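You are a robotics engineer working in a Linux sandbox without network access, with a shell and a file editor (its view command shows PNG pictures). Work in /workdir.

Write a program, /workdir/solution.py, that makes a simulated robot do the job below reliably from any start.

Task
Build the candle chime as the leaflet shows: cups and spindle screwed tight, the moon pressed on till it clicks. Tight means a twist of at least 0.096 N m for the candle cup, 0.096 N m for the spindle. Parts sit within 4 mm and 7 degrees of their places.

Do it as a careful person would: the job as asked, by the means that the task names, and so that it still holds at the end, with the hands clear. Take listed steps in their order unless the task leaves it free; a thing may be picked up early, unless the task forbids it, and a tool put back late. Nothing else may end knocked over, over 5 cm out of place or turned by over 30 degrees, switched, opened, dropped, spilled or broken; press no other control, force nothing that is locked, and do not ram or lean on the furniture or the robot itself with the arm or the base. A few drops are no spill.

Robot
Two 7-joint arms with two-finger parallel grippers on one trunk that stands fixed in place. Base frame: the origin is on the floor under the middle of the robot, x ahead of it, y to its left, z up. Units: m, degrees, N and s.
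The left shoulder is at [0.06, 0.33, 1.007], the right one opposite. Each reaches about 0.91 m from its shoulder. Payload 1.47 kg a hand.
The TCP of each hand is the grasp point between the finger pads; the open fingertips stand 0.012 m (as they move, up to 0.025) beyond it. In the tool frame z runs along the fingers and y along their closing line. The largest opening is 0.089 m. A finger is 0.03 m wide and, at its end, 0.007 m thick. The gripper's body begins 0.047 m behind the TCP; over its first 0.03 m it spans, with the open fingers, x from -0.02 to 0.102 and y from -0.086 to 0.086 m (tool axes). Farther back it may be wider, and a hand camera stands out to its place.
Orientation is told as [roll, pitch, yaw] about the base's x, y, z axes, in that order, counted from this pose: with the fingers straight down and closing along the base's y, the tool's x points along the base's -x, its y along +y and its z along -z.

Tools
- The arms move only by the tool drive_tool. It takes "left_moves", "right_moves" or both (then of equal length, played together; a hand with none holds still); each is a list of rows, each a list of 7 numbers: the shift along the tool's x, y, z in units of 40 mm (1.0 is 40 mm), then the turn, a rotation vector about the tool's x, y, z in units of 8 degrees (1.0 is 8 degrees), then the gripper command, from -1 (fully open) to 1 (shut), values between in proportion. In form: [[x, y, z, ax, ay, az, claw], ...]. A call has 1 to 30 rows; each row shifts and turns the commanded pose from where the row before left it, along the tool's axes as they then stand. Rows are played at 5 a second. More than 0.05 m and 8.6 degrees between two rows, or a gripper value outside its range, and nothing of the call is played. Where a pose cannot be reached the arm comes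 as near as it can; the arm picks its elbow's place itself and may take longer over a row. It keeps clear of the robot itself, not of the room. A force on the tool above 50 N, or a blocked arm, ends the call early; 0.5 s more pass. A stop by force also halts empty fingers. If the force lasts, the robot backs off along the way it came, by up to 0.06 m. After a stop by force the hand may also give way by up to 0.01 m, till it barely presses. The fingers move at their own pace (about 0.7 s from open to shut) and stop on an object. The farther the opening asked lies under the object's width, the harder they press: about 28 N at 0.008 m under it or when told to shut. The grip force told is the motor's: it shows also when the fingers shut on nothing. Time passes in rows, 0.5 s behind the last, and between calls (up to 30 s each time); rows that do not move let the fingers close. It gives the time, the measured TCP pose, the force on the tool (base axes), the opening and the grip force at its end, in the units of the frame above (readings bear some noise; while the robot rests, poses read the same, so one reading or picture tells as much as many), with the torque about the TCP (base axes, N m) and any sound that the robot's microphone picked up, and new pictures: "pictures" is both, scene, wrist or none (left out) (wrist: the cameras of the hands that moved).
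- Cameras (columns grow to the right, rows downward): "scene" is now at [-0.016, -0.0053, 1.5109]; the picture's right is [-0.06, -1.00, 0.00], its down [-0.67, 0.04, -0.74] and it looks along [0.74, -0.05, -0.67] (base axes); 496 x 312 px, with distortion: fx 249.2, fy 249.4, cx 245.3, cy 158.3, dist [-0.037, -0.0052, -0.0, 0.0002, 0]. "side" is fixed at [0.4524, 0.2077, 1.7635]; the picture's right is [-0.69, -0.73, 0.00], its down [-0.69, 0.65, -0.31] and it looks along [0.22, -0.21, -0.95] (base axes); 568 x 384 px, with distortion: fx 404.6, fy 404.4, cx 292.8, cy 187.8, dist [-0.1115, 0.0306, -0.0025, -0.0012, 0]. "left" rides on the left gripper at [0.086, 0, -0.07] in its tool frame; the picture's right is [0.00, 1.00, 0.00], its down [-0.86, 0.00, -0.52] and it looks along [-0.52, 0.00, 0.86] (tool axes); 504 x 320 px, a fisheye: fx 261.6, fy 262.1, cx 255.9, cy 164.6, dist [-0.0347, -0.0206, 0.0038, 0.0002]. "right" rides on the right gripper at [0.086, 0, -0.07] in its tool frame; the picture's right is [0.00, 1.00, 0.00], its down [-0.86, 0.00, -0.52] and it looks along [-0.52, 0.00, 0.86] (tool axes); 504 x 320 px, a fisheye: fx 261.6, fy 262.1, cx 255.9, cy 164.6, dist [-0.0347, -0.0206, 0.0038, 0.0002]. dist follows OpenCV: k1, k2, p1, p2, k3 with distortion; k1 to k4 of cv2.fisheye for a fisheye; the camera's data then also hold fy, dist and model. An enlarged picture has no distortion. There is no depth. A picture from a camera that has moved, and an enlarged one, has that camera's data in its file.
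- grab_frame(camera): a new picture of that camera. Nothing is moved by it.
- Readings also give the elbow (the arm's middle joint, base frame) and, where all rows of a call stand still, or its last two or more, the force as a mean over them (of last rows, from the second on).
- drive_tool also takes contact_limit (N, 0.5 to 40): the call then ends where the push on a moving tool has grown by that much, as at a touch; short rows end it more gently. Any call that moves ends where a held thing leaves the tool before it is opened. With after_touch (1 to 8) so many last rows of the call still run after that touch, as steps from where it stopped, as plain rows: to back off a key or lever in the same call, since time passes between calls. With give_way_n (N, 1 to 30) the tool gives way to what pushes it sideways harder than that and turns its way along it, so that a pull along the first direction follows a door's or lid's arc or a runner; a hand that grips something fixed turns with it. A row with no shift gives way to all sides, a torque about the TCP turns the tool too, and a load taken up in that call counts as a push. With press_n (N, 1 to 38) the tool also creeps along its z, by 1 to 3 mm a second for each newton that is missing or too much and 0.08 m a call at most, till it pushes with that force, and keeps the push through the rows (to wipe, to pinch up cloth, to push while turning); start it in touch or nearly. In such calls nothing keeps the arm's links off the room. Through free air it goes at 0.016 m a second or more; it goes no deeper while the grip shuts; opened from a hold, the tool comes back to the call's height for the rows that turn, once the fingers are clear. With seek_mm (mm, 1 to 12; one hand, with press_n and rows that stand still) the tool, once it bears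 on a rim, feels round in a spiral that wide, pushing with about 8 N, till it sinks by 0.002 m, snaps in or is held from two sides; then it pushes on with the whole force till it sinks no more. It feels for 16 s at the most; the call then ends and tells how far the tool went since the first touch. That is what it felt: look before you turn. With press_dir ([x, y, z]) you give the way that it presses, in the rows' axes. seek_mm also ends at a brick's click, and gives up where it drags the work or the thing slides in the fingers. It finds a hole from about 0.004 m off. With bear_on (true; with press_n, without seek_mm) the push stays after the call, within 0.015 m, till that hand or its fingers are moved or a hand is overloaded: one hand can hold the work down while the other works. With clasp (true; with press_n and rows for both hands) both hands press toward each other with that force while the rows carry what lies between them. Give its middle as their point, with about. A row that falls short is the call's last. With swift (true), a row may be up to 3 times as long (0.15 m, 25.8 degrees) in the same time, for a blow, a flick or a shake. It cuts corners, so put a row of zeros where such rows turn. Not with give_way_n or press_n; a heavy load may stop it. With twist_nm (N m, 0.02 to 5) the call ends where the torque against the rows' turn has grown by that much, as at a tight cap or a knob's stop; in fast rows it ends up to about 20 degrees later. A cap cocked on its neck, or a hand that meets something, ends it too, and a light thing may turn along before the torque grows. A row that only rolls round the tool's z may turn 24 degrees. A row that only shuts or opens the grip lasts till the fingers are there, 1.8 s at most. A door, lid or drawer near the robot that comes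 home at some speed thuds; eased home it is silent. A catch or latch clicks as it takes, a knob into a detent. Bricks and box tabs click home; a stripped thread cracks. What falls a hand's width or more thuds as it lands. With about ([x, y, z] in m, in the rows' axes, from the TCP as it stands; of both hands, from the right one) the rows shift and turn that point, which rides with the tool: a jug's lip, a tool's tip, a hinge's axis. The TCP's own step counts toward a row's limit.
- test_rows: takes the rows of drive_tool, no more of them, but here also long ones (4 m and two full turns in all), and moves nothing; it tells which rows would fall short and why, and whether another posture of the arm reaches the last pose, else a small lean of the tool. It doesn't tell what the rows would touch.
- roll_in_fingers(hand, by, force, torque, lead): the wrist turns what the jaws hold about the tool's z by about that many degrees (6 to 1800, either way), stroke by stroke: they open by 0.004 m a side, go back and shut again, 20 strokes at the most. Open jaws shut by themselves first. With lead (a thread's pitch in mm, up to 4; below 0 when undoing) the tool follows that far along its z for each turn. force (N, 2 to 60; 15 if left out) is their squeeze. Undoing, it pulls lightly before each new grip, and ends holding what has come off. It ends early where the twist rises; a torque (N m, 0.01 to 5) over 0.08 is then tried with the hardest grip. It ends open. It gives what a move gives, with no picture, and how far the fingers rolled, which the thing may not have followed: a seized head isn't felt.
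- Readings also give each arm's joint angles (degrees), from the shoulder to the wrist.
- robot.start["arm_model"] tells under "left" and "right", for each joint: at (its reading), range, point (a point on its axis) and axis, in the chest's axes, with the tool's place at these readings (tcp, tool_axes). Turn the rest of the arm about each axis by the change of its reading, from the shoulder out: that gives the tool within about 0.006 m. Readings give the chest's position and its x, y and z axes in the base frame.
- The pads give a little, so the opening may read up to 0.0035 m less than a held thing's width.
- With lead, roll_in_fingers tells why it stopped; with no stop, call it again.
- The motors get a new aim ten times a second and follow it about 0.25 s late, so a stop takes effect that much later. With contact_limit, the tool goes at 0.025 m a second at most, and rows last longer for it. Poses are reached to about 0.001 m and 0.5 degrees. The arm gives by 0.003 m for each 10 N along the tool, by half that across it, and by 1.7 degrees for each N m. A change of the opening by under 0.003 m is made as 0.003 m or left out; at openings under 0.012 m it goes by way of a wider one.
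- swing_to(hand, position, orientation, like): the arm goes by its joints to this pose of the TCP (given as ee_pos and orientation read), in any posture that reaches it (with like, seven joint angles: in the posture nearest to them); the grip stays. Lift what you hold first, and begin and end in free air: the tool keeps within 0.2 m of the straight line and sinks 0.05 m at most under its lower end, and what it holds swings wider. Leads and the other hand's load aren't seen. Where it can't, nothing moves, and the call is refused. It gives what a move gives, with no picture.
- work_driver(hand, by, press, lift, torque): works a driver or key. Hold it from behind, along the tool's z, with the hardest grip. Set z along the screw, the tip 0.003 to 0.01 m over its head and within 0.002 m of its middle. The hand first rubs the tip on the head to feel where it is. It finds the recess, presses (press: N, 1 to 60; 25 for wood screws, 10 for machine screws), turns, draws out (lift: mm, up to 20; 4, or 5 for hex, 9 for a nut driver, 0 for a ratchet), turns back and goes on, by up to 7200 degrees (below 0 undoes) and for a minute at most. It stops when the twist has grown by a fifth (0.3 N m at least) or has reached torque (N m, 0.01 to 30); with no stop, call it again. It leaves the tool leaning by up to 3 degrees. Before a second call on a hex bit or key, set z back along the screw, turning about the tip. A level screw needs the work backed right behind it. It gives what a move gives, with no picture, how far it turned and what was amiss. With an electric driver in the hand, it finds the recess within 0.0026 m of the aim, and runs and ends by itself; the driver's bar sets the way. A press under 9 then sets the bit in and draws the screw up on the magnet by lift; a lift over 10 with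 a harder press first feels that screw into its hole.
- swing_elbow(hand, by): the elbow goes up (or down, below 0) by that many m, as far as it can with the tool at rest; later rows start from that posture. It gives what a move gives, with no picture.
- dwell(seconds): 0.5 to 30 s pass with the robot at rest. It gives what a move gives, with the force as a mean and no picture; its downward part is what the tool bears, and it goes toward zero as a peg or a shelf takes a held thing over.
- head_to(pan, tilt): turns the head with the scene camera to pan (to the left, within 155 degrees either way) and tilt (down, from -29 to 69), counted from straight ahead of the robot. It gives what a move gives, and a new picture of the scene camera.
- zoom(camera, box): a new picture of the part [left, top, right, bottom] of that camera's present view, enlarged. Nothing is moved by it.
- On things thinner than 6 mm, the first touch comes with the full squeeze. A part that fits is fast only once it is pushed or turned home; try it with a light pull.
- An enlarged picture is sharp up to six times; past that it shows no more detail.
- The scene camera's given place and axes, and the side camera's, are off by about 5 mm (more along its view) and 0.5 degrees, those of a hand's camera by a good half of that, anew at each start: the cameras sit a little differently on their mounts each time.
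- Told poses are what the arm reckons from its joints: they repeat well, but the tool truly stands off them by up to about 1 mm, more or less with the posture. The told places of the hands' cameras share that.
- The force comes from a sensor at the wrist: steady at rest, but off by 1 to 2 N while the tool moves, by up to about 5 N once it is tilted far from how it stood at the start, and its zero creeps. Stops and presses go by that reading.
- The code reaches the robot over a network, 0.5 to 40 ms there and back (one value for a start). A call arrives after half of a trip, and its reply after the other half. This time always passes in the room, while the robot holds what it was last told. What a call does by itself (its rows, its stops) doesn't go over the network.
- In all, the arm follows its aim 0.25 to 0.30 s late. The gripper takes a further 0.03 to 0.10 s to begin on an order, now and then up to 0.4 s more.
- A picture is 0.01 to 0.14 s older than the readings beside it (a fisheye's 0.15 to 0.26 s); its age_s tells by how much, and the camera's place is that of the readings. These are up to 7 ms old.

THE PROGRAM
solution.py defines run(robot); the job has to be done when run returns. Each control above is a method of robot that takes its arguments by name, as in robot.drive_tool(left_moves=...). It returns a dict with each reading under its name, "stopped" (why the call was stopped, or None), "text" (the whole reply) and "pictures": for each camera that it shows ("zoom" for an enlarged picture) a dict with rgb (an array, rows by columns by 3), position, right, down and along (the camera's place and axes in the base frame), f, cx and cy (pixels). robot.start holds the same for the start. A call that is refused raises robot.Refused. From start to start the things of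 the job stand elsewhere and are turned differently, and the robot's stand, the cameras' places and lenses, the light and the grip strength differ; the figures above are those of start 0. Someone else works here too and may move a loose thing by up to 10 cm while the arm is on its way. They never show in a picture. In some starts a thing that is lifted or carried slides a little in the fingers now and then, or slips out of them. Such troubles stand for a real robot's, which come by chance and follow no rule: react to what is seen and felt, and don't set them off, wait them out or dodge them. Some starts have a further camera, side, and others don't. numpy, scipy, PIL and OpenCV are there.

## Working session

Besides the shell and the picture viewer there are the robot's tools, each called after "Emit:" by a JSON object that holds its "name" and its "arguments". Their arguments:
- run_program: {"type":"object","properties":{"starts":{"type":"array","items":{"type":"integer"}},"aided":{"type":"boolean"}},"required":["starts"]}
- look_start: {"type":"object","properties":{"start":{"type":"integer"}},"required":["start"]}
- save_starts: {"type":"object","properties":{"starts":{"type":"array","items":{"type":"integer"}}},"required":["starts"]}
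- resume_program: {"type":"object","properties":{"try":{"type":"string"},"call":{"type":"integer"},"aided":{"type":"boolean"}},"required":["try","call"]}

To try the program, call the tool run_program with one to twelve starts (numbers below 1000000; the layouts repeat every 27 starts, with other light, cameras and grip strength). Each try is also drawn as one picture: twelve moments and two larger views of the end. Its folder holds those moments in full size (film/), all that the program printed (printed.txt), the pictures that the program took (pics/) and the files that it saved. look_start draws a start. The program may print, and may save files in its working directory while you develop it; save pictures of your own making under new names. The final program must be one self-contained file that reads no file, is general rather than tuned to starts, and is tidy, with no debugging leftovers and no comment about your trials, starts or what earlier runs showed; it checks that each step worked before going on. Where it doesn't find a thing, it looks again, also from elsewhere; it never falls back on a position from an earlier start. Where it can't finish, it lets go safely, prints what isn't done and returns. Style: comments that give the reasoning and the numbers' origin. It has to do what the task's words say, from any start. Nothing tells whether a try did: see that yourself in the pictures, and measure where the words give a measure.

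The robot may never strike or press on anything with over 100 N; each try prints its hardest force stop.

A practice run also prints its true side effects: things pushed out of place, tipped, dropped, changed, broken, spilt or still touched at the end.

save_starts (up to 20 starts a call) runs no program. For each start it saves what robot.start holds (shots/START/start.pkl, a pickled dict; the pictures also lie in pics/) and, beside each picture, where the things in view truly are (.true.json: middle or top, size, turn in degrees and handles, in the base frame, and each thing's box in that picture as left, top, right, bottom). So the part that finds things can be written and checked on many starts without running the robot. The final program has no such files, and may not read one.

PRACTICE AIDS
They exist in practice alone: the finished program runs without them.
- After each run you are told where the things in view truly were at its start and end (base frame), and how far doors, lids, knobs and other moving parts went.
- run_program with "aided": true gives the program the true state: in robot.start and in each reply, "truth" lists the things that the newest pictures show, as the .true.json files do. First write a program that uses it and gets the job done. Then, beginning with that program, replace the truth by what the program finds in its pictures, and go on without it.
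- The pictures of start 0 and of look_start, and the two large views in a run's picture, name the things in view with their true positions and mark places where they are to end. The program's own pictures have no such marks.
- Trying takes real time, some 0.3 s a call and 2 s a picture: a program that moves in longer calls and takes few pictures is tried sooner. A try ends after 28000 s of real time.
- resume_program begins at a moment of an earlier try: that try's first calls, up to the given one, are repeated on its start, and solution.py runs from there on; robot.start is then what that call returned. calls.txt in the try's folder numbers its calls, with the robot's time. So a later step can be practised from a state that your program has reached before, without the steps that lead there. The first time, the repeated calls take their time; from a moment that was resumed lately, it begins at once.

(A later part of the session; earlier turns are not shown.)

```bash
cd /workdir; cat src/d_arm.py
```

```text
# ---------------------------------------------------------------------- arms

WIDEST = 89             # mm: the grippers' largest opening
ROW = (0.04, 8)         # drive_tool's units of shift and turn; also the longest row used here
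SETTLE = 3              # rows that stand still before a picture: the arm is 0.3 s late, the picture 0.26 s old
STAND_OFF = 55 * MM     # from here the hand's camera sees a part past the fingertips
UPPER_ARM, FOREARM, WRIST_OFFSET, HAND_LENGTH = 0.2977, 0.3512, 0.076, 0.247    # from robot.start["arm_model"]
FOREARM_KINK = 12.75    # the forearm's own axis lies this far under the line from elbow to wrist
OPEN_FINGERS = Mesh(*[box(14.7, 3.9, -25.6, 11.8, (-0.5, y)) for y in (-48.5, 48.5)])     # as the hand's camera sees them
CORNERS = grid((0, 1), (0, 1), (0, 1))
CUBE = Mesh(box(0.5, 0.5, 0, 1, (0.5, 0.5))).triangles / MM


def tool_axes(heading, lean):
    """The tool with its x (the camera's side) at this bearing and its fingers leaned that way from straight down."""
    return turn(x=180, y=-lean, z=heading)


def fingertip(opening):
    """How far the fingertips stand beyond the TCP (mm): they swing on links of 55 mm, from 12 when open to 25."""
    return np.sqrt(55 ** 2 - (opening / 2 - 8.8) ** 2) - 30


def hand_boxes(opening):
    """The hand as boxes (low and high corner, in the tool's frame) that count on both sides of y = 0.

    The sizes come from the gripper's description and from pictures that one hand took of the other.
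    """
    h, t = opening / 2, fingertip(opening)
    boxes = [(-15, h, t - 11, 15, h + 7.5, t), (-15, h, t - 43, 15, h + 14, t - 11),                    # finger
             (-14, h + 3, t - 72, 14, h + 22, t - 43), (-8, h + 20, t - 72, 8, h + 34, t - 50),         # its root
             (-8, 35, t - 83 - 0.44 * h, 8, 54 + 0.76 * h, t - 61),                                     # its links
             (-23, -54, -62, 34, 54, -47), (-29, -54, -90, 37, 54, -62), (-38, -54, -165, 40, 54, -90),  # body
             (-58, -20, -122, -30, 20, -81), (-48, -48, -300, 48, 48, -165),                            # plug, wrist
             (73, -15, -104, 115, 15, -62), (38, -6, -128, 80, 6, -95)]                                 # camera
    return np.stack([np.stack([vector(*b[:3]) + 0 * vector(h), vector(*b[3:]) + 0 * vector(h)], -2) for b in boxes], -3) * MM


def solids(bodies):
    """Every box of the bodies, mirror images too, as a pose that also stretches the unit cube to it."""
    stretched = []
    for T, boxes in bodies:
        for low, high in boxes:
            for y in {low[1], -high[1]}:
                stretched.append(T @ pose((low[0], y, low[2]), np.diag(high - low)))
    return np.array(stretched)


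def filling(bodies, step=12 * MM):
    """Points that fill the bodies."""
    return np.concatenate([apply(S, grid(*(np.linspace(0, 1, 2 + int(side / step)) for side in length(S[:3, :3].T))))
                           for S in solids(bodies)])


def gaps(T, boxes, points):
    """For each pose of a body, how far each point lies outside its boxes (below 0 inside), along the freest axis."""
    x, y, z = np.moveaxis(inverse(T)[:, :3].astype(np.float32) @ np.c_[points, np.ones(len(points))].T.astype(np.float32), 1, 0)
    y, nearest = np.abs(y), np.inf
    middles, halves = (np.moveaxis(v, (-2, -1), (0, 1))[..., None].astype(np.float32)
                       for v in (boxes.mean(-2), np.ptp(boxes, axis=-2) / 2))
    for m, h in zip(middles, halves):
        nearest = np.minimum(nearest, np.maximum(np.maximum(abs(x - m[0]) - h[0], abs(y - m[1]) - h[1]), abs(z - m[2]) - h[2]))
    return nearest


class Space:
    """What a hand must keep clear of: the ground, and balls that are smallest near the places of work."""

    def __init__(self, ground, points, places):
        def cells(p):
            far = length(p[:, None] - np.array(places)).min(1)
            return np.select([far < 0.03, far < 0.07, far < 0.15], [2, 4, 8], 16) * MM

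        self.ground = ground or (lambda p: np.full(p.shape[:-1], -1.0))
        # The ground itself needs no balls, except along its steps.
        points = points[points[:, 2] > self.ground(points[:, None] + around(0, 3 * MM)).min(1) + 0.5 * MM]
        self.points = thinned(points, cells(points))
        self.radii, self.tree = (0.6 * cells(self.points)).astype(np.float32), KDTree(self.points)

    def clearance(self, arm, T, opening, laden=True):
        """For each of a stack of tool poses, the least gap of hand, forearm and load to anything."""
        least, opening = np.full(len(T), np.inf), np.broadcast_to(opening, len(T))
        for i in range(0, len(T), 32):
            rows = slice(i, i + 32)
            for frames, boxes in arm.bodies(T[rows], opening[rows])[:2 + laden]:
                corners = boxes[..., CORNERS, (0, 1, 2)].reshape(boxes.shape[:-3] + (-1, 3))
                corners = apply(frames, np.concatenate([corners, corners * (1, -1, 1)], -2))
                least[rows] = np.min([least[rows], (corners[..., 2] - self.ground(corners)).min(1),
                                      (gaps(frames, boxes, self.points) - self.radii).min(1, initial=1)], 0)
        return least

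    def room(self, points):
        """The gap from each point to the nearest ball."""
        distance, nearest = self.tree.query(points)
        return distance - self.radii[nearest]

    def blocked(self, eyes, target, near):
        """Per eye, the degrees by which a ball reaches into the cone of sight. Balls near the target don't count."""
        distance = length(self.points - target)
        rays, distance = unit(self.points - target)[distance > near], distance[distance > near]
        off = np.arccos(np.clip(unit(eyes - target) @ rays.T, -1, 1)) / DEG
        return ((12 - off) * (distance < length(eyes - target)[:, None])).max(1, initial=0)


class Arm:
    def __init__(self, robot, name):
        self.robot, self.name, self.reading = robot, name, robot.start
        self.shoulder = np.add(robot.start["arm_model"][name]["point"][1], robot.start["chest position"])
        self.aim, self.opening = self.told, WIDEST      # what the arm was last told to do
        self.camera = Camera(robot, name, self.told)
        self.plan = None                                # set while the fingers are round a part
        self.trail = self.aim[None]                     # the corners of its last way through free air
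        self.load = None                                # the carried thing; its first link is where the tool stands

    def read(self, what):
        return np.array(self.reading[f"{self.name}_{what}"])

    @property
    def told(self):
        return move(*self.read("ee_pos")) @ turn(*self.read("orientation")) @ turn(y=180)

    @property
    def width(self):
        return self.read("width") / MM

    @property
    def holds(self):
        """Whether the fingers read the planned width, less what the pads give (3.5 mm at most; little on thin things)."""
        width = self.plan.grip.width
        return max(width - 4, width / 3) < self.width < width + 2

    @property
    def in_hand(self):
        """The load's pose in the tool's frame."""
        return inverse(self.load.links[0].pose) @ self.load.pose

    @property
    def home(self):
        """Over the table's near side, too high to hide anything on it from the head's camera."""
        return move(0.59, 1.2 * self.shoulder[1], self.shoulder[2] + 0.04) @ tool_axes(0, 0)

    def links(self, T):
        """Elbow, wrist, the forearm's axis and the wrist offset's direction, with the elbow up as the arm keeps it."""
        z = T[..., :3, 2]
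        flange = T[..., :3, 3] - HAND_LENGTH * z
        axis = flange - self.shoulder
        for _ in range(4):
            offset = unit(axis - dot(axis, z)[..., None] * z)
            wrist = flange - WRIST_OFFSET * offset
            span, out = length(wrist - self.shoulder)[..., None], unit(wrist - self.shoulder)
            up = unit(UP - out * out[..., 2:])
            rise = np.arccos(np.clip((UPPER_ARM ** 2 + span ** 2 - FOREARM ** 2) / (2 * UPPER_ARM * span), -1, 1))
            elbow = self.shoulder + UPPER_ARM * (np.cos(rise) * out + np.sin(rise) * up)
            fall = np.arcsin(np.clip(UPPER_ARM * np.sin(rise) / FOREARM, -1, 1)) + FOREARM_KINK * DEG
            axis = np.cos(fall) * out - np.sin(fall) * up
        return elbow, wrist, axis, offset

    def strain(self, T):
        """0 where the arm reaches the pose with ease, 1 at the edge of what it can follow, more beyond.

        The edges: the arm nearly stretched (0.649 m) or folded, the upper arm nearly upright or the wrist
        nearly straight (there joints spin wildly), and the two rolling joints near their stops at 175 degrees.
        """
        elbow, wrist, axis, offset = self.links(T)
        z, span = T[..., :3, 2], length(wrist - self.shoulder)
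        forward = dot(elbow - self.shoulder, unit((wrist - self.shoulder) * (1, 1, 0)))
        bend = angle(axis, z)
        forearm_roll = angle_about(axis, np.cross(UP, wrist - self.shoulder), np.cross(axis, z))
        hand_roll = angle_about(z, offset, T[..., :3, 0])
        return np.max([0 * span, (span - 0.585) / 0.04, (0.3 - span) / 0.05, (0.06 - forward) / 0.05,
                       (40 - bend) / 18, (bend - 130) / 20, (abs(forearm_roll) - 125) / 30, (abs(hand_roll) - 140) / 22], 0)

    def bodies(self, T, opening):
        """Hand, forearm and load as pairs of pose and boxes."""
        elbow, wrist, *_ = self.links(T)
        along = unit(elbow - wrist)
        across = unit(np.cross(UP, along))
        bodies = [(T, hand_boxes(opening)),
                  (pose(wrist, np.stack([along, across, np.cross(along, across)], -1)),
                   np.array([[(-0.05, -0.05, -0.05), (FOREARM, 0.05, 0.05)]]))]
        if self.load:
            half = np.ptp(self.load.mesh.skin, axis=0) / 2
            bodies.append((T @ self.in_hand @ pose(self.load.mesh.middle), np.array([[-half, half]])))
        return bodies

    def play(self, poses=(), rest=0, **limits):
        """Drives through the poses, then stands still for some rows. Tells whether it got to the last one."""
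        poses = np.array([self.aim, *poses])
        poses = np.concatenate([poses, np.repeat(poses[-1:], rest, 0)])
        poses[:, :3, 3] = poses[:, :3, 3].round(4)      # as the robot does after each row; else small steps get lost
        steps = inverse(poses[:-1]) @ poses[1:]
        rows = np.c_[steps[:, :3, 3] / ROW[0], rotvec(steps) / DEG / ROW[1], np.full(len(steps), 1 - 2 * self.opening / WIDEST)]
        for i in range(0, len(rows), 30):
            self.reading = self.robot.drive_tool(**{f"{self.name}_moves": rows[i:i + 30].tolist()}, **limits)
            self.aim = poses[min(i + 30, len(rows))]
            distance, twist = apart(self.aim, self.told)
            short = self.reading["stopped"] or distance > 4 * MM or twist > 2
            if short:
                self.aim = self.told
            if self.load and not self.holds:
                kind, self.load = self.load.kind, None
                raise Trouble(f"the {kind.name} has left the fingers")
            if short:
                return False
        return True

    def slide(self, goal, step=ROW[0], rest=0, **limits):
        """A straight move; its speed is five steps a second."""
        return self.play(line(self.aim, goal, step), rest, **limits)

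    def set_fingers(self, opening, then=(), **limits):
        """Moves the fingers and, once they are there, drives through the poses."""
        self.opening = float(opening)
        return self.play([self.aim, *then], **limits)

    def reach(self, plan, thing):
        """From standing off, puts the open fingers round the thing."""
        self.plan, goal = plan, thing.pose @ plan.hold
        self.slide(goal @ move(z=-0.85 * STAND_OFF))
        # A touch in the last 3 mm, on the ground or on a shoulder of the part, still leaves a good grip.
        if not self.slide(goal, 4 * MM, contact_limit=5) and apart(self.told, goal)[0] > 3 * MM:
            raise Trouble(f"the fingers are stopped on their way to the {thing.kind.name}")

    def squeeze(self, then=(), **limits):
        """Shuts the fingers on the part; the full force comes 8 mm under its width."""
        self.set_fingers(max(0, self.plan.grip.width - 9), then, **limits)
        if not self.holds:
            raise Trouble(f"the fingers shut to {self.width:.0f} mm instead of {self.plan.grip.width:.0f}")

    def carry(self, kind):
        """Counts the part as riding with the tool. It can slip about the middle of where the pads bear."""
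        pads = pose(apply(inverse(self.plan.hold), self.plan.centre[None])[0])
        self.load = Thing(kind, [Link(self.told), Link(pads), Link(inverse(self.plan.hold @ pads))])

    def withdraw(self):
        """Opens the fingers and draws them back from the part."""
        opening, self.plan, self.load = self.plan.opening, None, None
        self.set_fingers(opening, line(self.aim, self.aim @ move(z=-STAND_OFF), 10 * MM), rest=SETTLE)

    def feel(self, point, after=()):
        """The force on the tool at rest, and its torque about the point, after driving through some poses."""
        self.play(after, rest=3)
        force = self.read("mean force")
        return force, self.read("torque") + np.cross(self.told[:3, 3] - point, force)

    def swing_home(self):
        """Goes home by the joints, into the posture that the strain is reckoned for. Needs free air on the way."""
        self.reading = self.robot.swing_to(hand=self.name, position=self.home[:3, 3].tolist(), orientation=[0, 0, 180],
                                           like=[-8, 20, 0, 85, 0, 75, -8])
        self.aim = self.told

    def raise_elbow(self):
        """Long moves let the elbow drift aside, where the joints' stops are not where the strain expects them."""
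        rise = self.links(self.aim)[0][2] - self.read("elbow")[2]
        if rise > 0.02:
            self.reading = self.robot.swing_elbow(hand=self.name, by=float(rise))

    def route(self, goal, space, count):
        """The corners of the quickest free way to the goal among so many random poses, by a lazily checked road map."""
        ends, opening = np.array([self.aim, goal]), self.width
        between = line(*ends, 0.005, 1)
        between = between[RANDOM.integers(len(between), size=count)]
        between[1::3, :3, :3] = tool_axes(*RANDOM.uniform((-130, 0), (130, 30), (count // 3, 2)).T)[:, :3, :3]
        between[2::3] = between[2::3] @ turn(*RANDOM.normal(0, 30, (3, count // 3)))
        nodes = np.concatenate([ends, self.trail, *(move(z=d) @ ends for d in (0.03, 0.08, 0.15)),
                                *(ends @ move(z=-d) for d in (0.04, 0.1)),
                                pose(RANDOM.uniform((-0.2, -0.1, -0.02), (0.03, 0.1, 0.16), (count, 3))) @ between])
        at_ends = space.clearance(self, ends, opening), np.maximum(self.strain(ends), 1)

        def penalty(poses):
            """A gap of 20 mm is wanted, since the arm cuts corners; near the ends, only as much as they leave."""
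            distance, twist = apart(poses[:, None], ends)
            away = distance + twist * DEG * 0.05
            wanted = np.minimum((at_ends[0] + 0.15 * away).min(1), 20 * MM)
            gap = space.clearance(self, poses, opening)
            fatal = (gap < np.minimum(wanted - MM, 3 * MM)) | (self.strain(poses) > (at_ends[1] - 3 * away).max(1).clip(1) + 0.05)
            # A load stays over the table and low, so that a slip is a short fall onto the mat.
            risk = np.maximum(min(*ends[:, 0, 3], self.home[0, 3]) - poses[:, 0, 3], 0) + np.maximum(poses[:, 2, 3] - ends[:, 2, 3].max(), 0) / 4
            return (np.maximum(wanted - gap, 0) / (6 * MM)) ** 2 + bool(self.load) * (risk / 0.02) ** 2 + 1e4 * fatal

        nodes = nodes[(penalty(nodes) < 1e4) | (np.arange(len(nodes)) < 2)]
        distance, twist = apart(nodes[:, None], nodes)
        costs, checked = np.maximum(distance / ROW[0], twist / ROW[1]) + 2, set()
        while True:
            totals, previous = dijkstra(costs, indices=1, return_predecessors=True)
            path = [0]
            while path[-1] != 1:
                path.append(previous[path[-1]])
            unchecked = [edge for edge in itertools.pairwise(path) if edge not in checked]
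            if totals[0] >= 1e4:
                return None
            if not unchecked:
                return nodes[path[1:]]
            i, j = unchecked[0]
            costs[i, j] = costs[j, i] = costs[i, j] + penalty(line(nodes[i], nodes[j], 0.012, 5)).sum()
            checked |= {(i, j), (j, i)}
```

```bash
cd /workdir; cat src/e_world.py
```

```text
# --------------------------------------------------------------------- world

SEEN = 0.3      # the least share of a thing's outline on edges for it to count as there; a mirroring bell gives 0.4
POSE_ERROR = leeway(0.5, 0.08)  # how far a tool stands off its told pose: up to 1 mm, by the robot's description


class World:
    """The robot, and all that it knows of the table."""

    def __init__(self, robot):
        self.robot, self.arms = robot, [Arm(robot, "left"), Arm(robot, "right")]
        self.head_stand = camera_pose(robot.start["pictures"]["scene"])
        self.head = Camera(robot, "scene", self.head_stand)
        self.base, self.tray, self.table = None, None, 0.0
        self.built, self.loose, self.stands, self.clutter = [], [], [], np.zeros((0, 3))
        self.surveyed, self.refuted = False, []

    def other(self, arm):
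        return self.arms[arm is self.arms[0]]

    @property
    def things(self):
        return [thing for thing in (self.base, *self.built, *self.stands, *self.loose) if thing]

    def ground(self, points):
        """The height of table, mat or base plate under the points.

        The leaflet stands behind the tray and walls may stand beside it: there the ground counts as rising steeply.
        """
        height = np.full(points.shape[:-1], self.table)
        if self.tray:
            beyond = abs(apply(inverse(self.tray.pose), points)[..., :2]) - TRAY_HALF
            height += MAT_HEIGHT * (beyond < 0).all(-1)
            behind = (beyond[..., 0] - 0.03) * (points[..., 0] > self.tray.pose[0, 3])
            beside = np.minimum(beyond[..., 1] - 0.2, abs(points[..., 1]) - 0.52)
            height += 7 * np.maximum(behind, 0) + 20 * np.maximum(beside, 0)
        if self.base:
            height += PLATE[1] * (length(points[..., :2] - self.base.pose[:2, 3]) < PLATE[0])
        return height

    def space(self, places, arm=None, without=(), extra=()):
        """The obstacles round the places; with an arm named, the other arm is one of them."""
        points = [self.clutter, *extra, *(thing.skin for thing in [self.tray, *self.things] if thing and thing not in without)]
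        if arm:
            other = self.other(arm)
            points.append(filling(other.bodies(other.aim, other.width)))
        return Space(self.ground, np.concatenate(points), places)

    def screens(self):
        """The hands' triangles."""
        boxes = solids([(arm.told, hand_boxes(arm.width)) for arm in self.arms])
        return apply(boxes[:, None], CUBE).reshape(-1, 3, 3)

    def shoot(self, arm, points):
        """A picture of the points from the arm's camera or, with no arm, from the head's."""
        if arm is None:
            return self.head.shoot(Link(self.head_stand), points, self.screens())
        return arm.camera.shoot(Link(arm.told), points, self.screens())

    def travel(self, arm, goal, rest=SETTLE):
        """Takes the tool to the goal through free air. If the other arm bars the way, that goes home first."""
        other = self.other(arm)
        for count in (60, 120, 120, 240):
            distance, twist = apart(arm.told, goal)
            if distance < 1.5 * MM and twist < 1:
                return
            if self.drive(arm, goal, count, rest):
                return
            note(self.robot, 'no way', arm.name, count, arm.reading['stopped'])
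            if count > 60 and not other.plan and apart(other.aim, other.home)[0] > 0.01:
                self.drive(other, other.home, count, 0)
        raise Trouble(f"the {arm.name} hand finds no free way ({arm.reading['stopped']})")

    def drive(self, arm, goal, count, rest):
        """Searches a way among so many poses and follows it; tells whether the tool got to the goal."""
        corners = arm.route(goal, self.space([arm.aim[:3, 3], goal[:3, 3]], arm), count)
        if corners is None:
            return False
        arm.trail = np.array([arm.aim, *corners])
        # A row that stands still at each corner lets the arm catch up.
        arrived = arm.play([T for a, b in itertools.pairwise(arm.trail) for T in (*line(a, b, *ROW), b)][:-1], rest)
        arm.raise_elbow()
        arm.aim = arm.told
        return arrived

    def viewpoint(self, arm, target, space, wish, near=0.03):
        """A free tool pose whose camera sees the target, as the wish (a cost of tool pose and eye) likes best."""
        def tool(rows):
            heading, lean, tilt, down, aside, distance = rows.T
            T = tool_axes(heading, lean) @ turn(x=tilt)
            eye = target - (T @ turn(x=aside, y=-down))[:, :3, 2] * distance[:, None]
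            return pose(eye - T[:, :3, :3] @ arm.camera.pose[:3, 3]) @ T, eye

        def cost(rows, bar):
            T, eye = tool(rows)
            distance, twist = apart(T, arm.aim)
            strain = arm.strain(T)
            total = wish(T, eye) + strain ** 2 + 100 * np.maximum(strain - 0.9, 0) + distance + twist / 200
            open_ = total < min(bar, 15)
            gap = space.clearance(arm, T[open_], arm.width)
            total[open_] += np.maximum(25 * MM - gap, 0) / MM + space.blocked(eye[open_], target, near) / 3
            return total + 100 * ~open_

        # The camera looks 31 degrees off the tool's z; from 12 to 40 the fingers are out of the way.
        rows, value = search(cost, (-180, -60, -60, 12, -25, 0.13), (180, 80, 60, 40, 25, 0.5))
        if value > 15:
            raise Trouble(f"the {arm.name} camera finds no view")
        return tool(rows[None])[0][0]

    def go_home(self, arm):
        self.travel(arm, arm.home, rest=0)

    def find_base(self):
        """Finds the base's round plate with the head camera, at whatever height its size tells."""
        for pan in (0, 25, -25):
            self.head_stand = camera_pose(self.robot.head_to(pan=pan, tilt=47)["pictures"]["scene"])
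            spots = grid(np.arange(0.4, 1, 0.008), np.arange(-0.5, 0.5, 0.008), np.arange(0.6, 0.95, 0.03))
            view = self.shoot(None, spots[::97])
            pieces = view.outline(BASE.mesh, pose(spots.mean(0)), None, 50)
            scores = [view.agreement(BASE.mesh, pieces, pose(some), 2).mean(1) for some in np.array_split(spots, 50)]
            base = Thing(BASE, [Link(pose(spots[np.concatenate(scores).argmax()]))])
            adjust([base], [view], {base.links[0]: leeway(50)})
            view = self.shoot(None, around(base.middle, 0.11))
            adjust([base], [view], {base.links[0]: leeway(50)}, width=8)
            scan_spin(base, [view], 45)
            if adjust([base], [view], {base.links[0]: leeway(20, (0, 0, 5))})[0][0] > 0.4:
                self.base, self.table = base, base.pose[2, 3] - MAT_HEIGHT
                base.links[0].accept()
                return
        raise Trouble("the chime's base is not to be seen")

    def calibrate_hand(self, arm):
        """Finds where the hand's camera truly sits from where it sees the open fingers, and gives views of the base."""
        base, views = self.base, []
        ahead = bearing(base.middle - arm.shoulder)
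        for heading, lean in ((-100, 35), (0, 20), (100, 10)):
            def wish(T, eye):
                return apart(T, tool_axes(ahead + heading * np.sign(ahead), lean))[1] / 10 + 20 * length(eye - base.middle)

            self.travel(arm, self.viewpoint(arm, base.middle, self.space([base.middle], arm), wish, near=0.2))
            views.append(self.shoot(arm, around(base.middle, 0.105)))
            if len(views) == 1:
                fingers = Thing(None, [Link(arm.told)], OPEN_FINGERS)
                tips = apply(arm.told, around(0, (0.02, 0.055, 0.015)))
                view = arm.camera.shoot(Link(arm.told), tips, np.zeros((0, 3, 3)))
                if locate(fingers, [view], leeway(10)) < 0.25:
                    raise Trouble(f"the {arm.name} camera does not see its fingers")
                arm.camera.mount.nominal = inverse(fingers.pose) @ arm.told @ arm.camera.mount.pose
                views[0].update()
                locate(base, views, leeway(30, (0, 0, 1)))
        self.go_home(arm)
        return views

    def calibrate(self):
        """Finds base and tray, and with them how the three cameras truly sit on their mounts."""
        self.find_base()
        base, seen_by_head = self.base, self.base.pose
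        # Till the table has been looked at, all that is up to 0.15 m over it counts as taken.
        self.clutter = base.middle + grid(np.arange(-0.2, 0.3, 0.02), np.arange(-0.5, 0.5, 0.02), [0.15])
        views = [view for arm in self.arms for view in self.calibrate_hand(arm)]
        # Only with the right mounts do views from a differently turned hand agree on the base.
        leeways = {base.links[0]: leeway(5, (0, 0, 2)), **{arm.camera.mount: leeway(0.5, 0.4) for arm in self.arms},
                   **{view.links[0]: POSE_ERROR for view in views}}
        if adjust([base], views, leeways, width=10)[0][0] < 0.4:
            raise Trouble("the cameras do not agree on the base")
        for link in leeways:
            link.accept()
        self.table = base.pose[2, 3] - MAT_HEIGHT
        self.head.mount.nominal = inverse(self.head_stand) @ base.pose @ inverse(seen_by_head) @ self.head_stand

    def overview(self):
        """Pictures of the whole tray and the table round it: three from the head, and two from over it with each hand."""
        middle = (self.tray or self.base).pose[:3, 3]
        for arm in self.arms:
            self.go_home(arm)
        views = [self.shoot(None, around(middle + (-0.02, y, 0), (0.22, 0.1, 0))) for y in (0.26, 0, -0.26)]
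        for arm in self.arms:
            for y in (0.35, 0.12):
                # A little elsewhere each time, so that what was hidden once comes into view.
                target = middle + (-0.01, np.sign(arm.shoulder[1]) * (y + RANDOM.uniform(-0.08, 0.04) * bool(self.tray)), 0)

                # From this height and lean the table's depth just fits between the fingers and the picture's top.
                def wish(T, eye):
                    return 40 * length(eye - target - 0.48 * UP) + apart(T, tool_axes(0, 18))[1] / 8

                self.travel(arm, self.viewpoint(arm, target, self.space([target], arm), wish, near=0.2))
                views.append(self.shoot(arm, around(target, (0.21, 0.17, 0))))
            self.go_home(arm)
        return views

    def spots(self, step):
        """Places on the ground where a part may lie: the tray, and the table in front and beside."""
        x, y = TRAY_HALF
        spots = apply(self.tray.pose, vector(*grid(np.arange(-x - 0.06, x + 0.02, step), np.arange(-y - 0.16, y + 0.16, step)).T))
        spots[:, 2] = self.ground(spots)
        return spots

    def find_tray(self, views):
        """Finds the tray under the base. With it, learns the head camera's mount and how each camera sees the colours."""
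        by_hands = [view for view in views if self.head.mount not in view.links]
        tray = Thing(TRAY, [Link(pose(self.base.pose[:3, 3]))])
        if locate(tray, by_hands, leeway((120, 120, 0), (0, 0, 5)), [self.base]) < 0.4:
            raise Trouble("the tray is not to be seen")
        adjust([tray, self.base], views, {tray.links[0]: leeway((3, 3, 0), (0, 0, 0.5)), self.head.mount: leeway(10, 1),
                                          **{view.links[0]: POSE_ERROR for view in by_hands}}, width=8)
        self.tray = tray
        spots = self.spots(0.01)
        for camera in (self.head, *(arm.camera for arm in self.arms)):
            for name, height in (("table", 0), ("mat", MAT_HEIGHT), ("brass", MAT_HEIGHT + PLATE[1])):
                points = spots[abs(spots[:, 2] - self.table - height) < MM]
                camera.palette[name] = np.median(np.concatenate([sample(view.chroma, view.pixels(points))[view.shows(view.pixels(points))]
                                                                 for view in views if camera.mount in view.links]), 0)
            # Measured against the brass, so that a colour cast drops out.
            camera.palette.update(silver=camera.palette["brass"] - (0.19, 0.58), wood=camera.palette["brass"] - (0.02, 0.38))

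    def take_stock(self, views):
        """Finds all that is not built in. What is still seen where it was needs no search."""
        def there(thing):
            others = [other for other in self.things if other is not thing]
            return likeness(thing.kind, thing.pose[None], views, 2 * MM, others)[0] > LIKELY

        def explain(thing):
            for view in views:
                view.explain(thing.triangles)

        def found(thing, among):
            among.append(thing)
            explain(thing)

        spots, slotted = self.spots(0.004), [kind for kind, _ in SLOTS.values()]
        self.stands = [stand for stand in self.stands if stand.kind is None or there(stand)]
        self.loose = [thing for thing in self.loose if thing.sunk and thing.kind not in slotted or not thing.sunk and there(thing)]
        for view in views:
            view.explain(view.screens_of([thing for thing in self.things if thing.kind not in SLOTS]))
        for kind, (held_kind, slots) in SLOTS.items():
            stand = next((stand for stand in self.stands if stand.kind is kind), None)
            if stand is None:
                stand = seek(kind, views, spots[spots[:, 2] > self.table], self.things)
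                if stand is None:
                    raise Trouble(f"the {kind.name} is not to be seen")
                self.stands.append(stand)
            for x in slots:
                thing = Thing(held_kind, [Link(stand.pose @ move(x * MM, 0, held_kind.raised * MM))])
                thing.sunk = held_kind.sunk
                if held_kind.period:
                    scan_spin(thing, views, held_kind.period / 2, [stand])
                # By its outline alone, since the stars mirror the wood.
                thing.score = adjust([thing], views, {thing.links[0]: slack(thing, 1)}, 2, self.things)[0][0]
                if thing.score > 0.5:
                    found(thing, self.loose)
            explain(stand)
        for kind, count in COUNTS.items():
            for _ in range(count - sum(thing.kind is kind for thing in self.things)):
                thing = seek(kind, views, spots, self.things, self.refuted)
                if thing is None:
                    break
                found(thing, self.loose)
                T = thing.pose
                if kind.holder and angle(T[:3, 2], UP) < 20 and T[2, 3] - self.ground(T[None, :3, 3])[0] > (kind.raised - 4) * MM:
                    thing.sunk = kind.sunk
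                    found(Thing(None, [Link(T)], kind.holder), self.stands)

        # What is left that is neither table nor mat, such as a cloth, counts as a heap 60 mm high.
        spots = self.spots(0.008) + 0.025 * UP
        pixels = [view.pixels(spots) for view in views]
        seen = sum(sample(view.free, p) for view, p in zip(views, pixels))
        odd = sum(sample(view.free * (1 - view.paint["table"] - view.paint["wood"] - view.paint["mat"]), p) for view, p in zip(views, pixels))
        spots = spots[(odd > np.maximum(1.5, 0.7 * seen)) & (spots[:, 0] > self.tray.pose[0, 3] - TRAY_HALF[0])]
        self.clutter = np.concatenate([spots + height * UP for height in (-0.015, 0, 0.015, 0.03)])

    def survey(self):
        """Looks over the whole table, unless nothing unforeseen has happened since the last time."""
        if self.surveyed:
            return
        views = self.overview()
        if self.tray is None:
            self.find_tray(views)
        # The base stands loose too: it may have been pushed a little, or moved by 10 cm.
        base = self.base
        if locate(base, views, leeway((4, 4, 0), (0, 0, 3)), self.built) < SEEN:
            locate(base, views, leeway((110, 110, 0)))
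            scan_spin(base, views, 45, self.built)
            if locate(base, views, leeway((4, 4, 0), (0, 0, 3)), self.built) < SEEN:
                raise Trouble("the base is not to be seen")
        self.take_stock(views)
        self.surveyed = True
```

```bash
cd /workdir; cat src/f_plan.py
```

```text
# ------------------------------------------------------------------ planning

HOVER = 15 * MM         # over the top of a seat, while the part's place in the fingers is still unsure


@dataclass
class Plan:
    """How one arm holds a part along a path."""
    arm: Arm
    grip: Grip
    centre: np.ndarray      # of where the pads bear, in the part's frame
    hold: np.ndarray        # the tool's pose in the part's frame
    opening: float          # mm, to reach round the part and to let go of it
    path: np.ndarray        # the part's poses, from where it is taken to where it is let go
    cost: float

    @property
    def tools(self):
        """The tool's poses along the path, and stood off from both its ends."""
        tools = self.path @ self.hold
        return np.concatenate([tools, tools[[0, -1]] @ move(z=-STAND_OFF)])


def shortfall(value, least, wanted, weight=1):
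    """A cost: 0 from the wanted value up, the weight at the least, and steep and forbidding below that."""
    short = np.maximum(wanted - value, 0) / (wanted - least)
    return np.where(short > 1, FORBIDDEN * np.minimum(short, 8), weight * short ** 2)


def plan_hold(arm, kind, grip, leans, path_of, space, rival=None):
    """The best way for the arm to hold the part by this grip, leaned within a range, along one of the paths.

    path_of(rows of three numbers from 0 to 1) gives stacks of the part's poses and a cost for each.
    The rival, a Space in the part's frame, is the other hand while that holds the part too.
    """
    points, skin, tip = grip.points(kind.mesh), thinned(kind.mesh.skin, kind.mesh.radius / 20 + MM), fingertip(grip.width) * MM
    backs = move(z=-STAND_OFF * np.array([0.25, 0.6, 1]))

    def decode(rows):
        heading, lean, x, z, pad_x, pad_z, margin = rows.T[:7]
        heading = 180 * (abs(heading) > 90) if grip.flat else heading
        hold = move(x, 0, z) @ tool_axes(heading, lean) @ move(-pad_x, 0, -pad_z)
        # The pads are 30 by 37 mm; their outer 1.5 mm are not counted on. The length that they bear on steadies the part.
        x, _, z = np.moveaxis(apply(inverse(hold), points), -1, 0)
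        bears = np.clip(np.min([15 * MM - abs(x), tip - z, z - tip + 37 * MM], 0) / (1.5 * MM) - 0.5, 0, 1) + 1e-9
        centre = bears @ points / bears.sum(1, keepdims=True)
        steady = np.sqrt(12 * dot(bears, length(points - centre[:, None]) ** 2) / (bears.sum(1) + 0.5))
        return centre, steady, hold, grip.width + 2 * margin, *path_of(rows[:, 7:])

    def cost(rows, bar):
        centre, steady, hold, opening, path, total = decode(rows)
        whole = length(np.ptp(points, axis=0))
        total = total + shortfall(steady, min(5 * MM, 0.35 * whole), min(22 * MM, 0.9 * whole), 2)
        # Friction alone bears the weight's torque about the closing line.
        lever = dot(np.cross(UP, (path @ hold[:, None])[:, 0, :3, 1]), (path[:, 0, :3, :3] @ (kind.mesh.middle * UP - centre)[..., None])[..., 0])
        total += (lever / 0.02) ** 2 + shortfall(rows[:, 6], 2, 7, 0.7) + 0.3 * (rows[:, 1] / 60) ** 2

        tools = path @ hold[:, None]
        total += 0.3 * (apart(tools, arm.home)[1] / 120).mean(1) ** 2
        ends = tools[:, [0, -1]]
        tools = np.concatenate([tools, (ends[:, :, None] @ backs).reshape(len(rows), -1, 4, 4)], 1)
        total += shortfall(-arm.strain(tools).max(1), -0.9, 0, 2)

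        # The dearer checks come last, and only for what may still win. The part itself: it must not stand out
        # of the gripped width near the pads, and must pass the open fingers.
        checks = [lambda i: shortfall(gaps(hold[i], hand_boxes(grip.width + 5), skin).min(1), 1.2 * MM, 2.3 * MM),
                  *(lambda i, back=back: shortfall(gaps(hold[i] @ back, hand_boxes(opening[i]), skin).min(1), MM, 2 * MM, 0.3) for back in backs),
                  *(lambda i, k=k: shortfall(space.clearance(arm, ends[i, k], grip.width), MM, 5 * MM, 0.5) for k in (0, 1)),
                  *(lambda i, k=k: shortfall(space.clearance(arm, tools[i, k], opening[i]), MM, 6 * MM, 0.5) for k in range(tools.shape[1]))]
        if rival:
            checks[1:1] = [lambda i, back=back, width=width: shortfall((gaps(hold[i] @ back, hand_boxes(width[i]), rival.points)
                                                                        - rival.radii).min(1), MM, 6 * MM)
                           for back, width in ((np.eye(4), 0 * opening + grip.width), (np.eye(4), opening), (backs[1], opening))]
        for check in checks:
            i = total < min(bar, np.sort(total)[:100][-1] + FORBIDDEN)
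            total[i] += check(i) if i.any() else 0
            total[~i] += FORBIDDEN
        return total

    (x_low, _, z_low), (x_high, _, z_high) = points.min(0), points.max(0)
    rows, value = search(cost, (-180, leans[0], x_low, z_low, -14 * MM, tip - 30 * MM, 2.5, 0, 0, 0),
                         (180, leans[1], x_high, z_high, 14 * MM, tip, 8, 1, 1, 1), first=2000, batch=200, rounds=12)
    centre, _, hold, opening, path, _ = decode(rows[None])
    return Plan(arm, grip, centre[0], hold[0], max(opening[0], 13), path[0], value)


def best_plan(arms, thing, grips, path_of, space, rival=None):
    """The best plan of any arm, grip and lean, likeliest first; None if none is allowed."""
    best = None
    arms = sorted(arms, key=lambda arm: length(thing.middle - arm.shoulder))
    for leans, grip, arm in itertools.product(((-10, 40), (40, 95), (-75, -10)), grips, arms):
        plan = plan_hold(arm, thing.kind, grip, leans, path_of, space, rival)
        if plan.cost < (best.cost if best else FORBIDDEN):
            best = plan
        if best and best.cost < 1.5:
            break
    return best


def lifting(thing):
    """The path that lifts the thing out of where it is."""
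    start = thing.pose
    path = pose(np.outer((0, 0.5, 1), start[:3, 2] if thing.sunk else UP) * (thing.sunk * MM + HOVER)) @ start
    return lambda u: (np.repeat(path[None], len(u), 0), np.zeros(len(u)))


def lowering(seat):
    """Paths that lower a part into the seat, turned in any way that looks the same."""
    kind, period = seat.kind, seat.kind.period

    def path_of(u):
        spins = 360 * u[:, 0] - 180
        if 0 < period < 360:
            spins = period * np.floor(spins / period)
        # A part that has no such way may go on turned all the same, at the price of turning it right later.
        price = np.minimum(abs(spins) / 5, 1 + abs(spins) / 180) * (period == 360)
        # Where the hand can't follow it all the way, a part may be let go a little early; it then slides home.
        early = u[:, 1] * min(0.3 * kind.depth, 6) * (not kind.short)
        heights = np.stack([kind.depth + HOVER / MM + 0 * early, (kind.depth + kind.short) / 2 + early, kind.short + early], 1)
        return seat.home @ turn(z=spins[:, None]) @ move(z=heights * MM), price + early / 4
    return path_of


def carrying(thing, seat):
    """Paths that lift the thing and lower it into the seat."""
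    def path_of(u):
        (up, _), (down, cost) = lifting(thing)(u), lowering(seat)(u)
        return np.concatenate([up, down], 1), cost
    return path_of


def twisting(thing, degrees):
    """Paths that turn the thing about its axis: by the degrees, or by as much of them as the arm can in one stroke."""
    def path_of(u):
        sweep = np.sign(degrees) * np.minimum(abs(degrees), 30 + 130 * u[:, 0])
        return thing.pose @ turn(z=np.outer(sweep, np.linspace(0, 1, 7))), 4 - 4 * abs(sweep) / min(abs(degrees), 160)
    return path_of


def ease(arm, tools, opening, space, wanted):
    """What it costs the arm to be at each tool pose, and stood off from it, with the wanted gap to everything."""
    total = 0.3 * (apart(tools, arm.home)[1] / 120) ** 2
    for T in (tools, tools @ move(z=-STAND_OFF)):
        total += shortfall(-arm.strain(T), -0.9, 0, 2)
        i = total < 3 * FORBIDDEN
        total[i] += shortfall(space.clearance(arm, T[i], opening, laden=False), wanted / 4, wanted)
    return total


def rival_of(plan):
    """The hand of a plan, shut, open and on its way back, in the part's frame."""
    hands = [(plan.hold @ move(z=-back), hand_boxes(width))
             for back, width in ((0, plan.grip.width), (0, plan.opening), (0.02, plan.opening))]
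    return Space(None, filling(hands, 3 * MM), [plan.centre])


def meeting(plans, kind, middle, space):
    """Where in the air, over the table near its middle, two hands can both hold the part; None if nowhere."""
    def part(rows):
        return pose(rows[:, :3]) @ turn(*rows[:, 3:].T) @ pose(-kind.mesh.middle)

    def cost(rows, _):
        # Low, so that a slip is no long fall; and each arm on its own side, so that the forearms don't cross.
        total = 3 * (rows[:, 2] - middle[2]) + shortfall(space.room(rows[:, :3]) - kind.mesh.radius, 0.01, 0.04)
        spread = sum(np.sign(plan.arm.shoulder[1]) * plan.arm.links(part(rows) @ plan.hold)[1][:, 1] for plan in plans)
        total += shortfall(spread, 0.2, 0.4)
        return total + sum(ease(plan.arm, part(rows) @ plan.hold, plan.opening, space, 0.03) for plan in plans)

    rows, value = search(cost, np.r_[middle + (-0.13, -0.3, 0.08), -180, -90, -180],
                         np.r_[middle + (0.05, 0.3, 0.35), 180, 90, 180], first=5000, rounds=14)
    return part(rows[None])[0] if value < FORBIDDEN else None


def plan_nudge(arm, thing, space):
    """The straight push with the shut fingertips that leaves the thing the most room: its cost, first and last tool pose."""
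    skin, tip = thing.skin[::len(thing.mesh.skin) // 40], fingertip(0) * MM
    floor = space.ground(thing.middle[None])[0]
    corners = vector(*grid((-15, 15), (-7.5, 7.5)).T) * MM

    def decode(rows):
        way, back, far, heading, lean, tilt = rows.T
        ahead, axes = turn(z=way)[:, :3, 0], tool_axes(heading, lean) @ turn(x=tilt)
        tips = thing.middle - ahead * back[:, None]
        tips[:, 2] = floor + HOVER / 2 - apply(axes, corners)[..., 2].min(1)
        return pose(tips) @ axes @ move(z=-tip), ahead, far[:, None] * ahead

    def cost(rows, _):
        start, ahead, push = decode(rows)
        gap = gaps(move(z=-HOVER / 2) @ start, hand_boxes(0), skin).min(1)
        moved = push - ahead * gap[:, None]
        # What counts is room over the thing, where the hand's body will be; and to push with the fingers' broad side.
        goal = thing.middle + moved
        total = shortfall(gap, 2 * MM, 5 * MM) + shortfall(space.room(goal + 0.06 * UP), 0.02, 0.12, 6)
        total += 2 * arm.strain(pose(goal) @ tool_axes(0, 0)) + dot(start[:, :3, 0], ahead) ** 2
        shares = np.linspace(0, 1, 5)
        total += np.max([ease(arm, pose(share * push) @ start, 0, space, 6 * MM) for share in shares], 0)
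        room = np.min([space.room(skin + share * moved[:, None]).min(1) for share in shares], 0)
        total += FORBIDDEN * (room < min(space.room(skin).min() - MM, 5 * MM))
        # It must end well on the ground that it lies on; on the bare table, whose edge is not known, no nearer the robot.
        rim = goal[:, None] + around(0, thing.mesh.radius)
        return total + FORBIDDEN * ((abs(space.ground(rim) - floor) > MM).any(1) | (goal[:, 0] < min(thing.middle[0], arm.home[0, 3])))

    rows, value = search(cost, (-180, 0.01, 0.03, -180, -20, -30), (180, 0.02 + thing.mesh.radius, 0.1, 180, 45, 30),
                         first=3000, rounds=12)
    start, _, push = decode(rows[None])
    return value, start[0], pose(push[0]) @ start[0]
```

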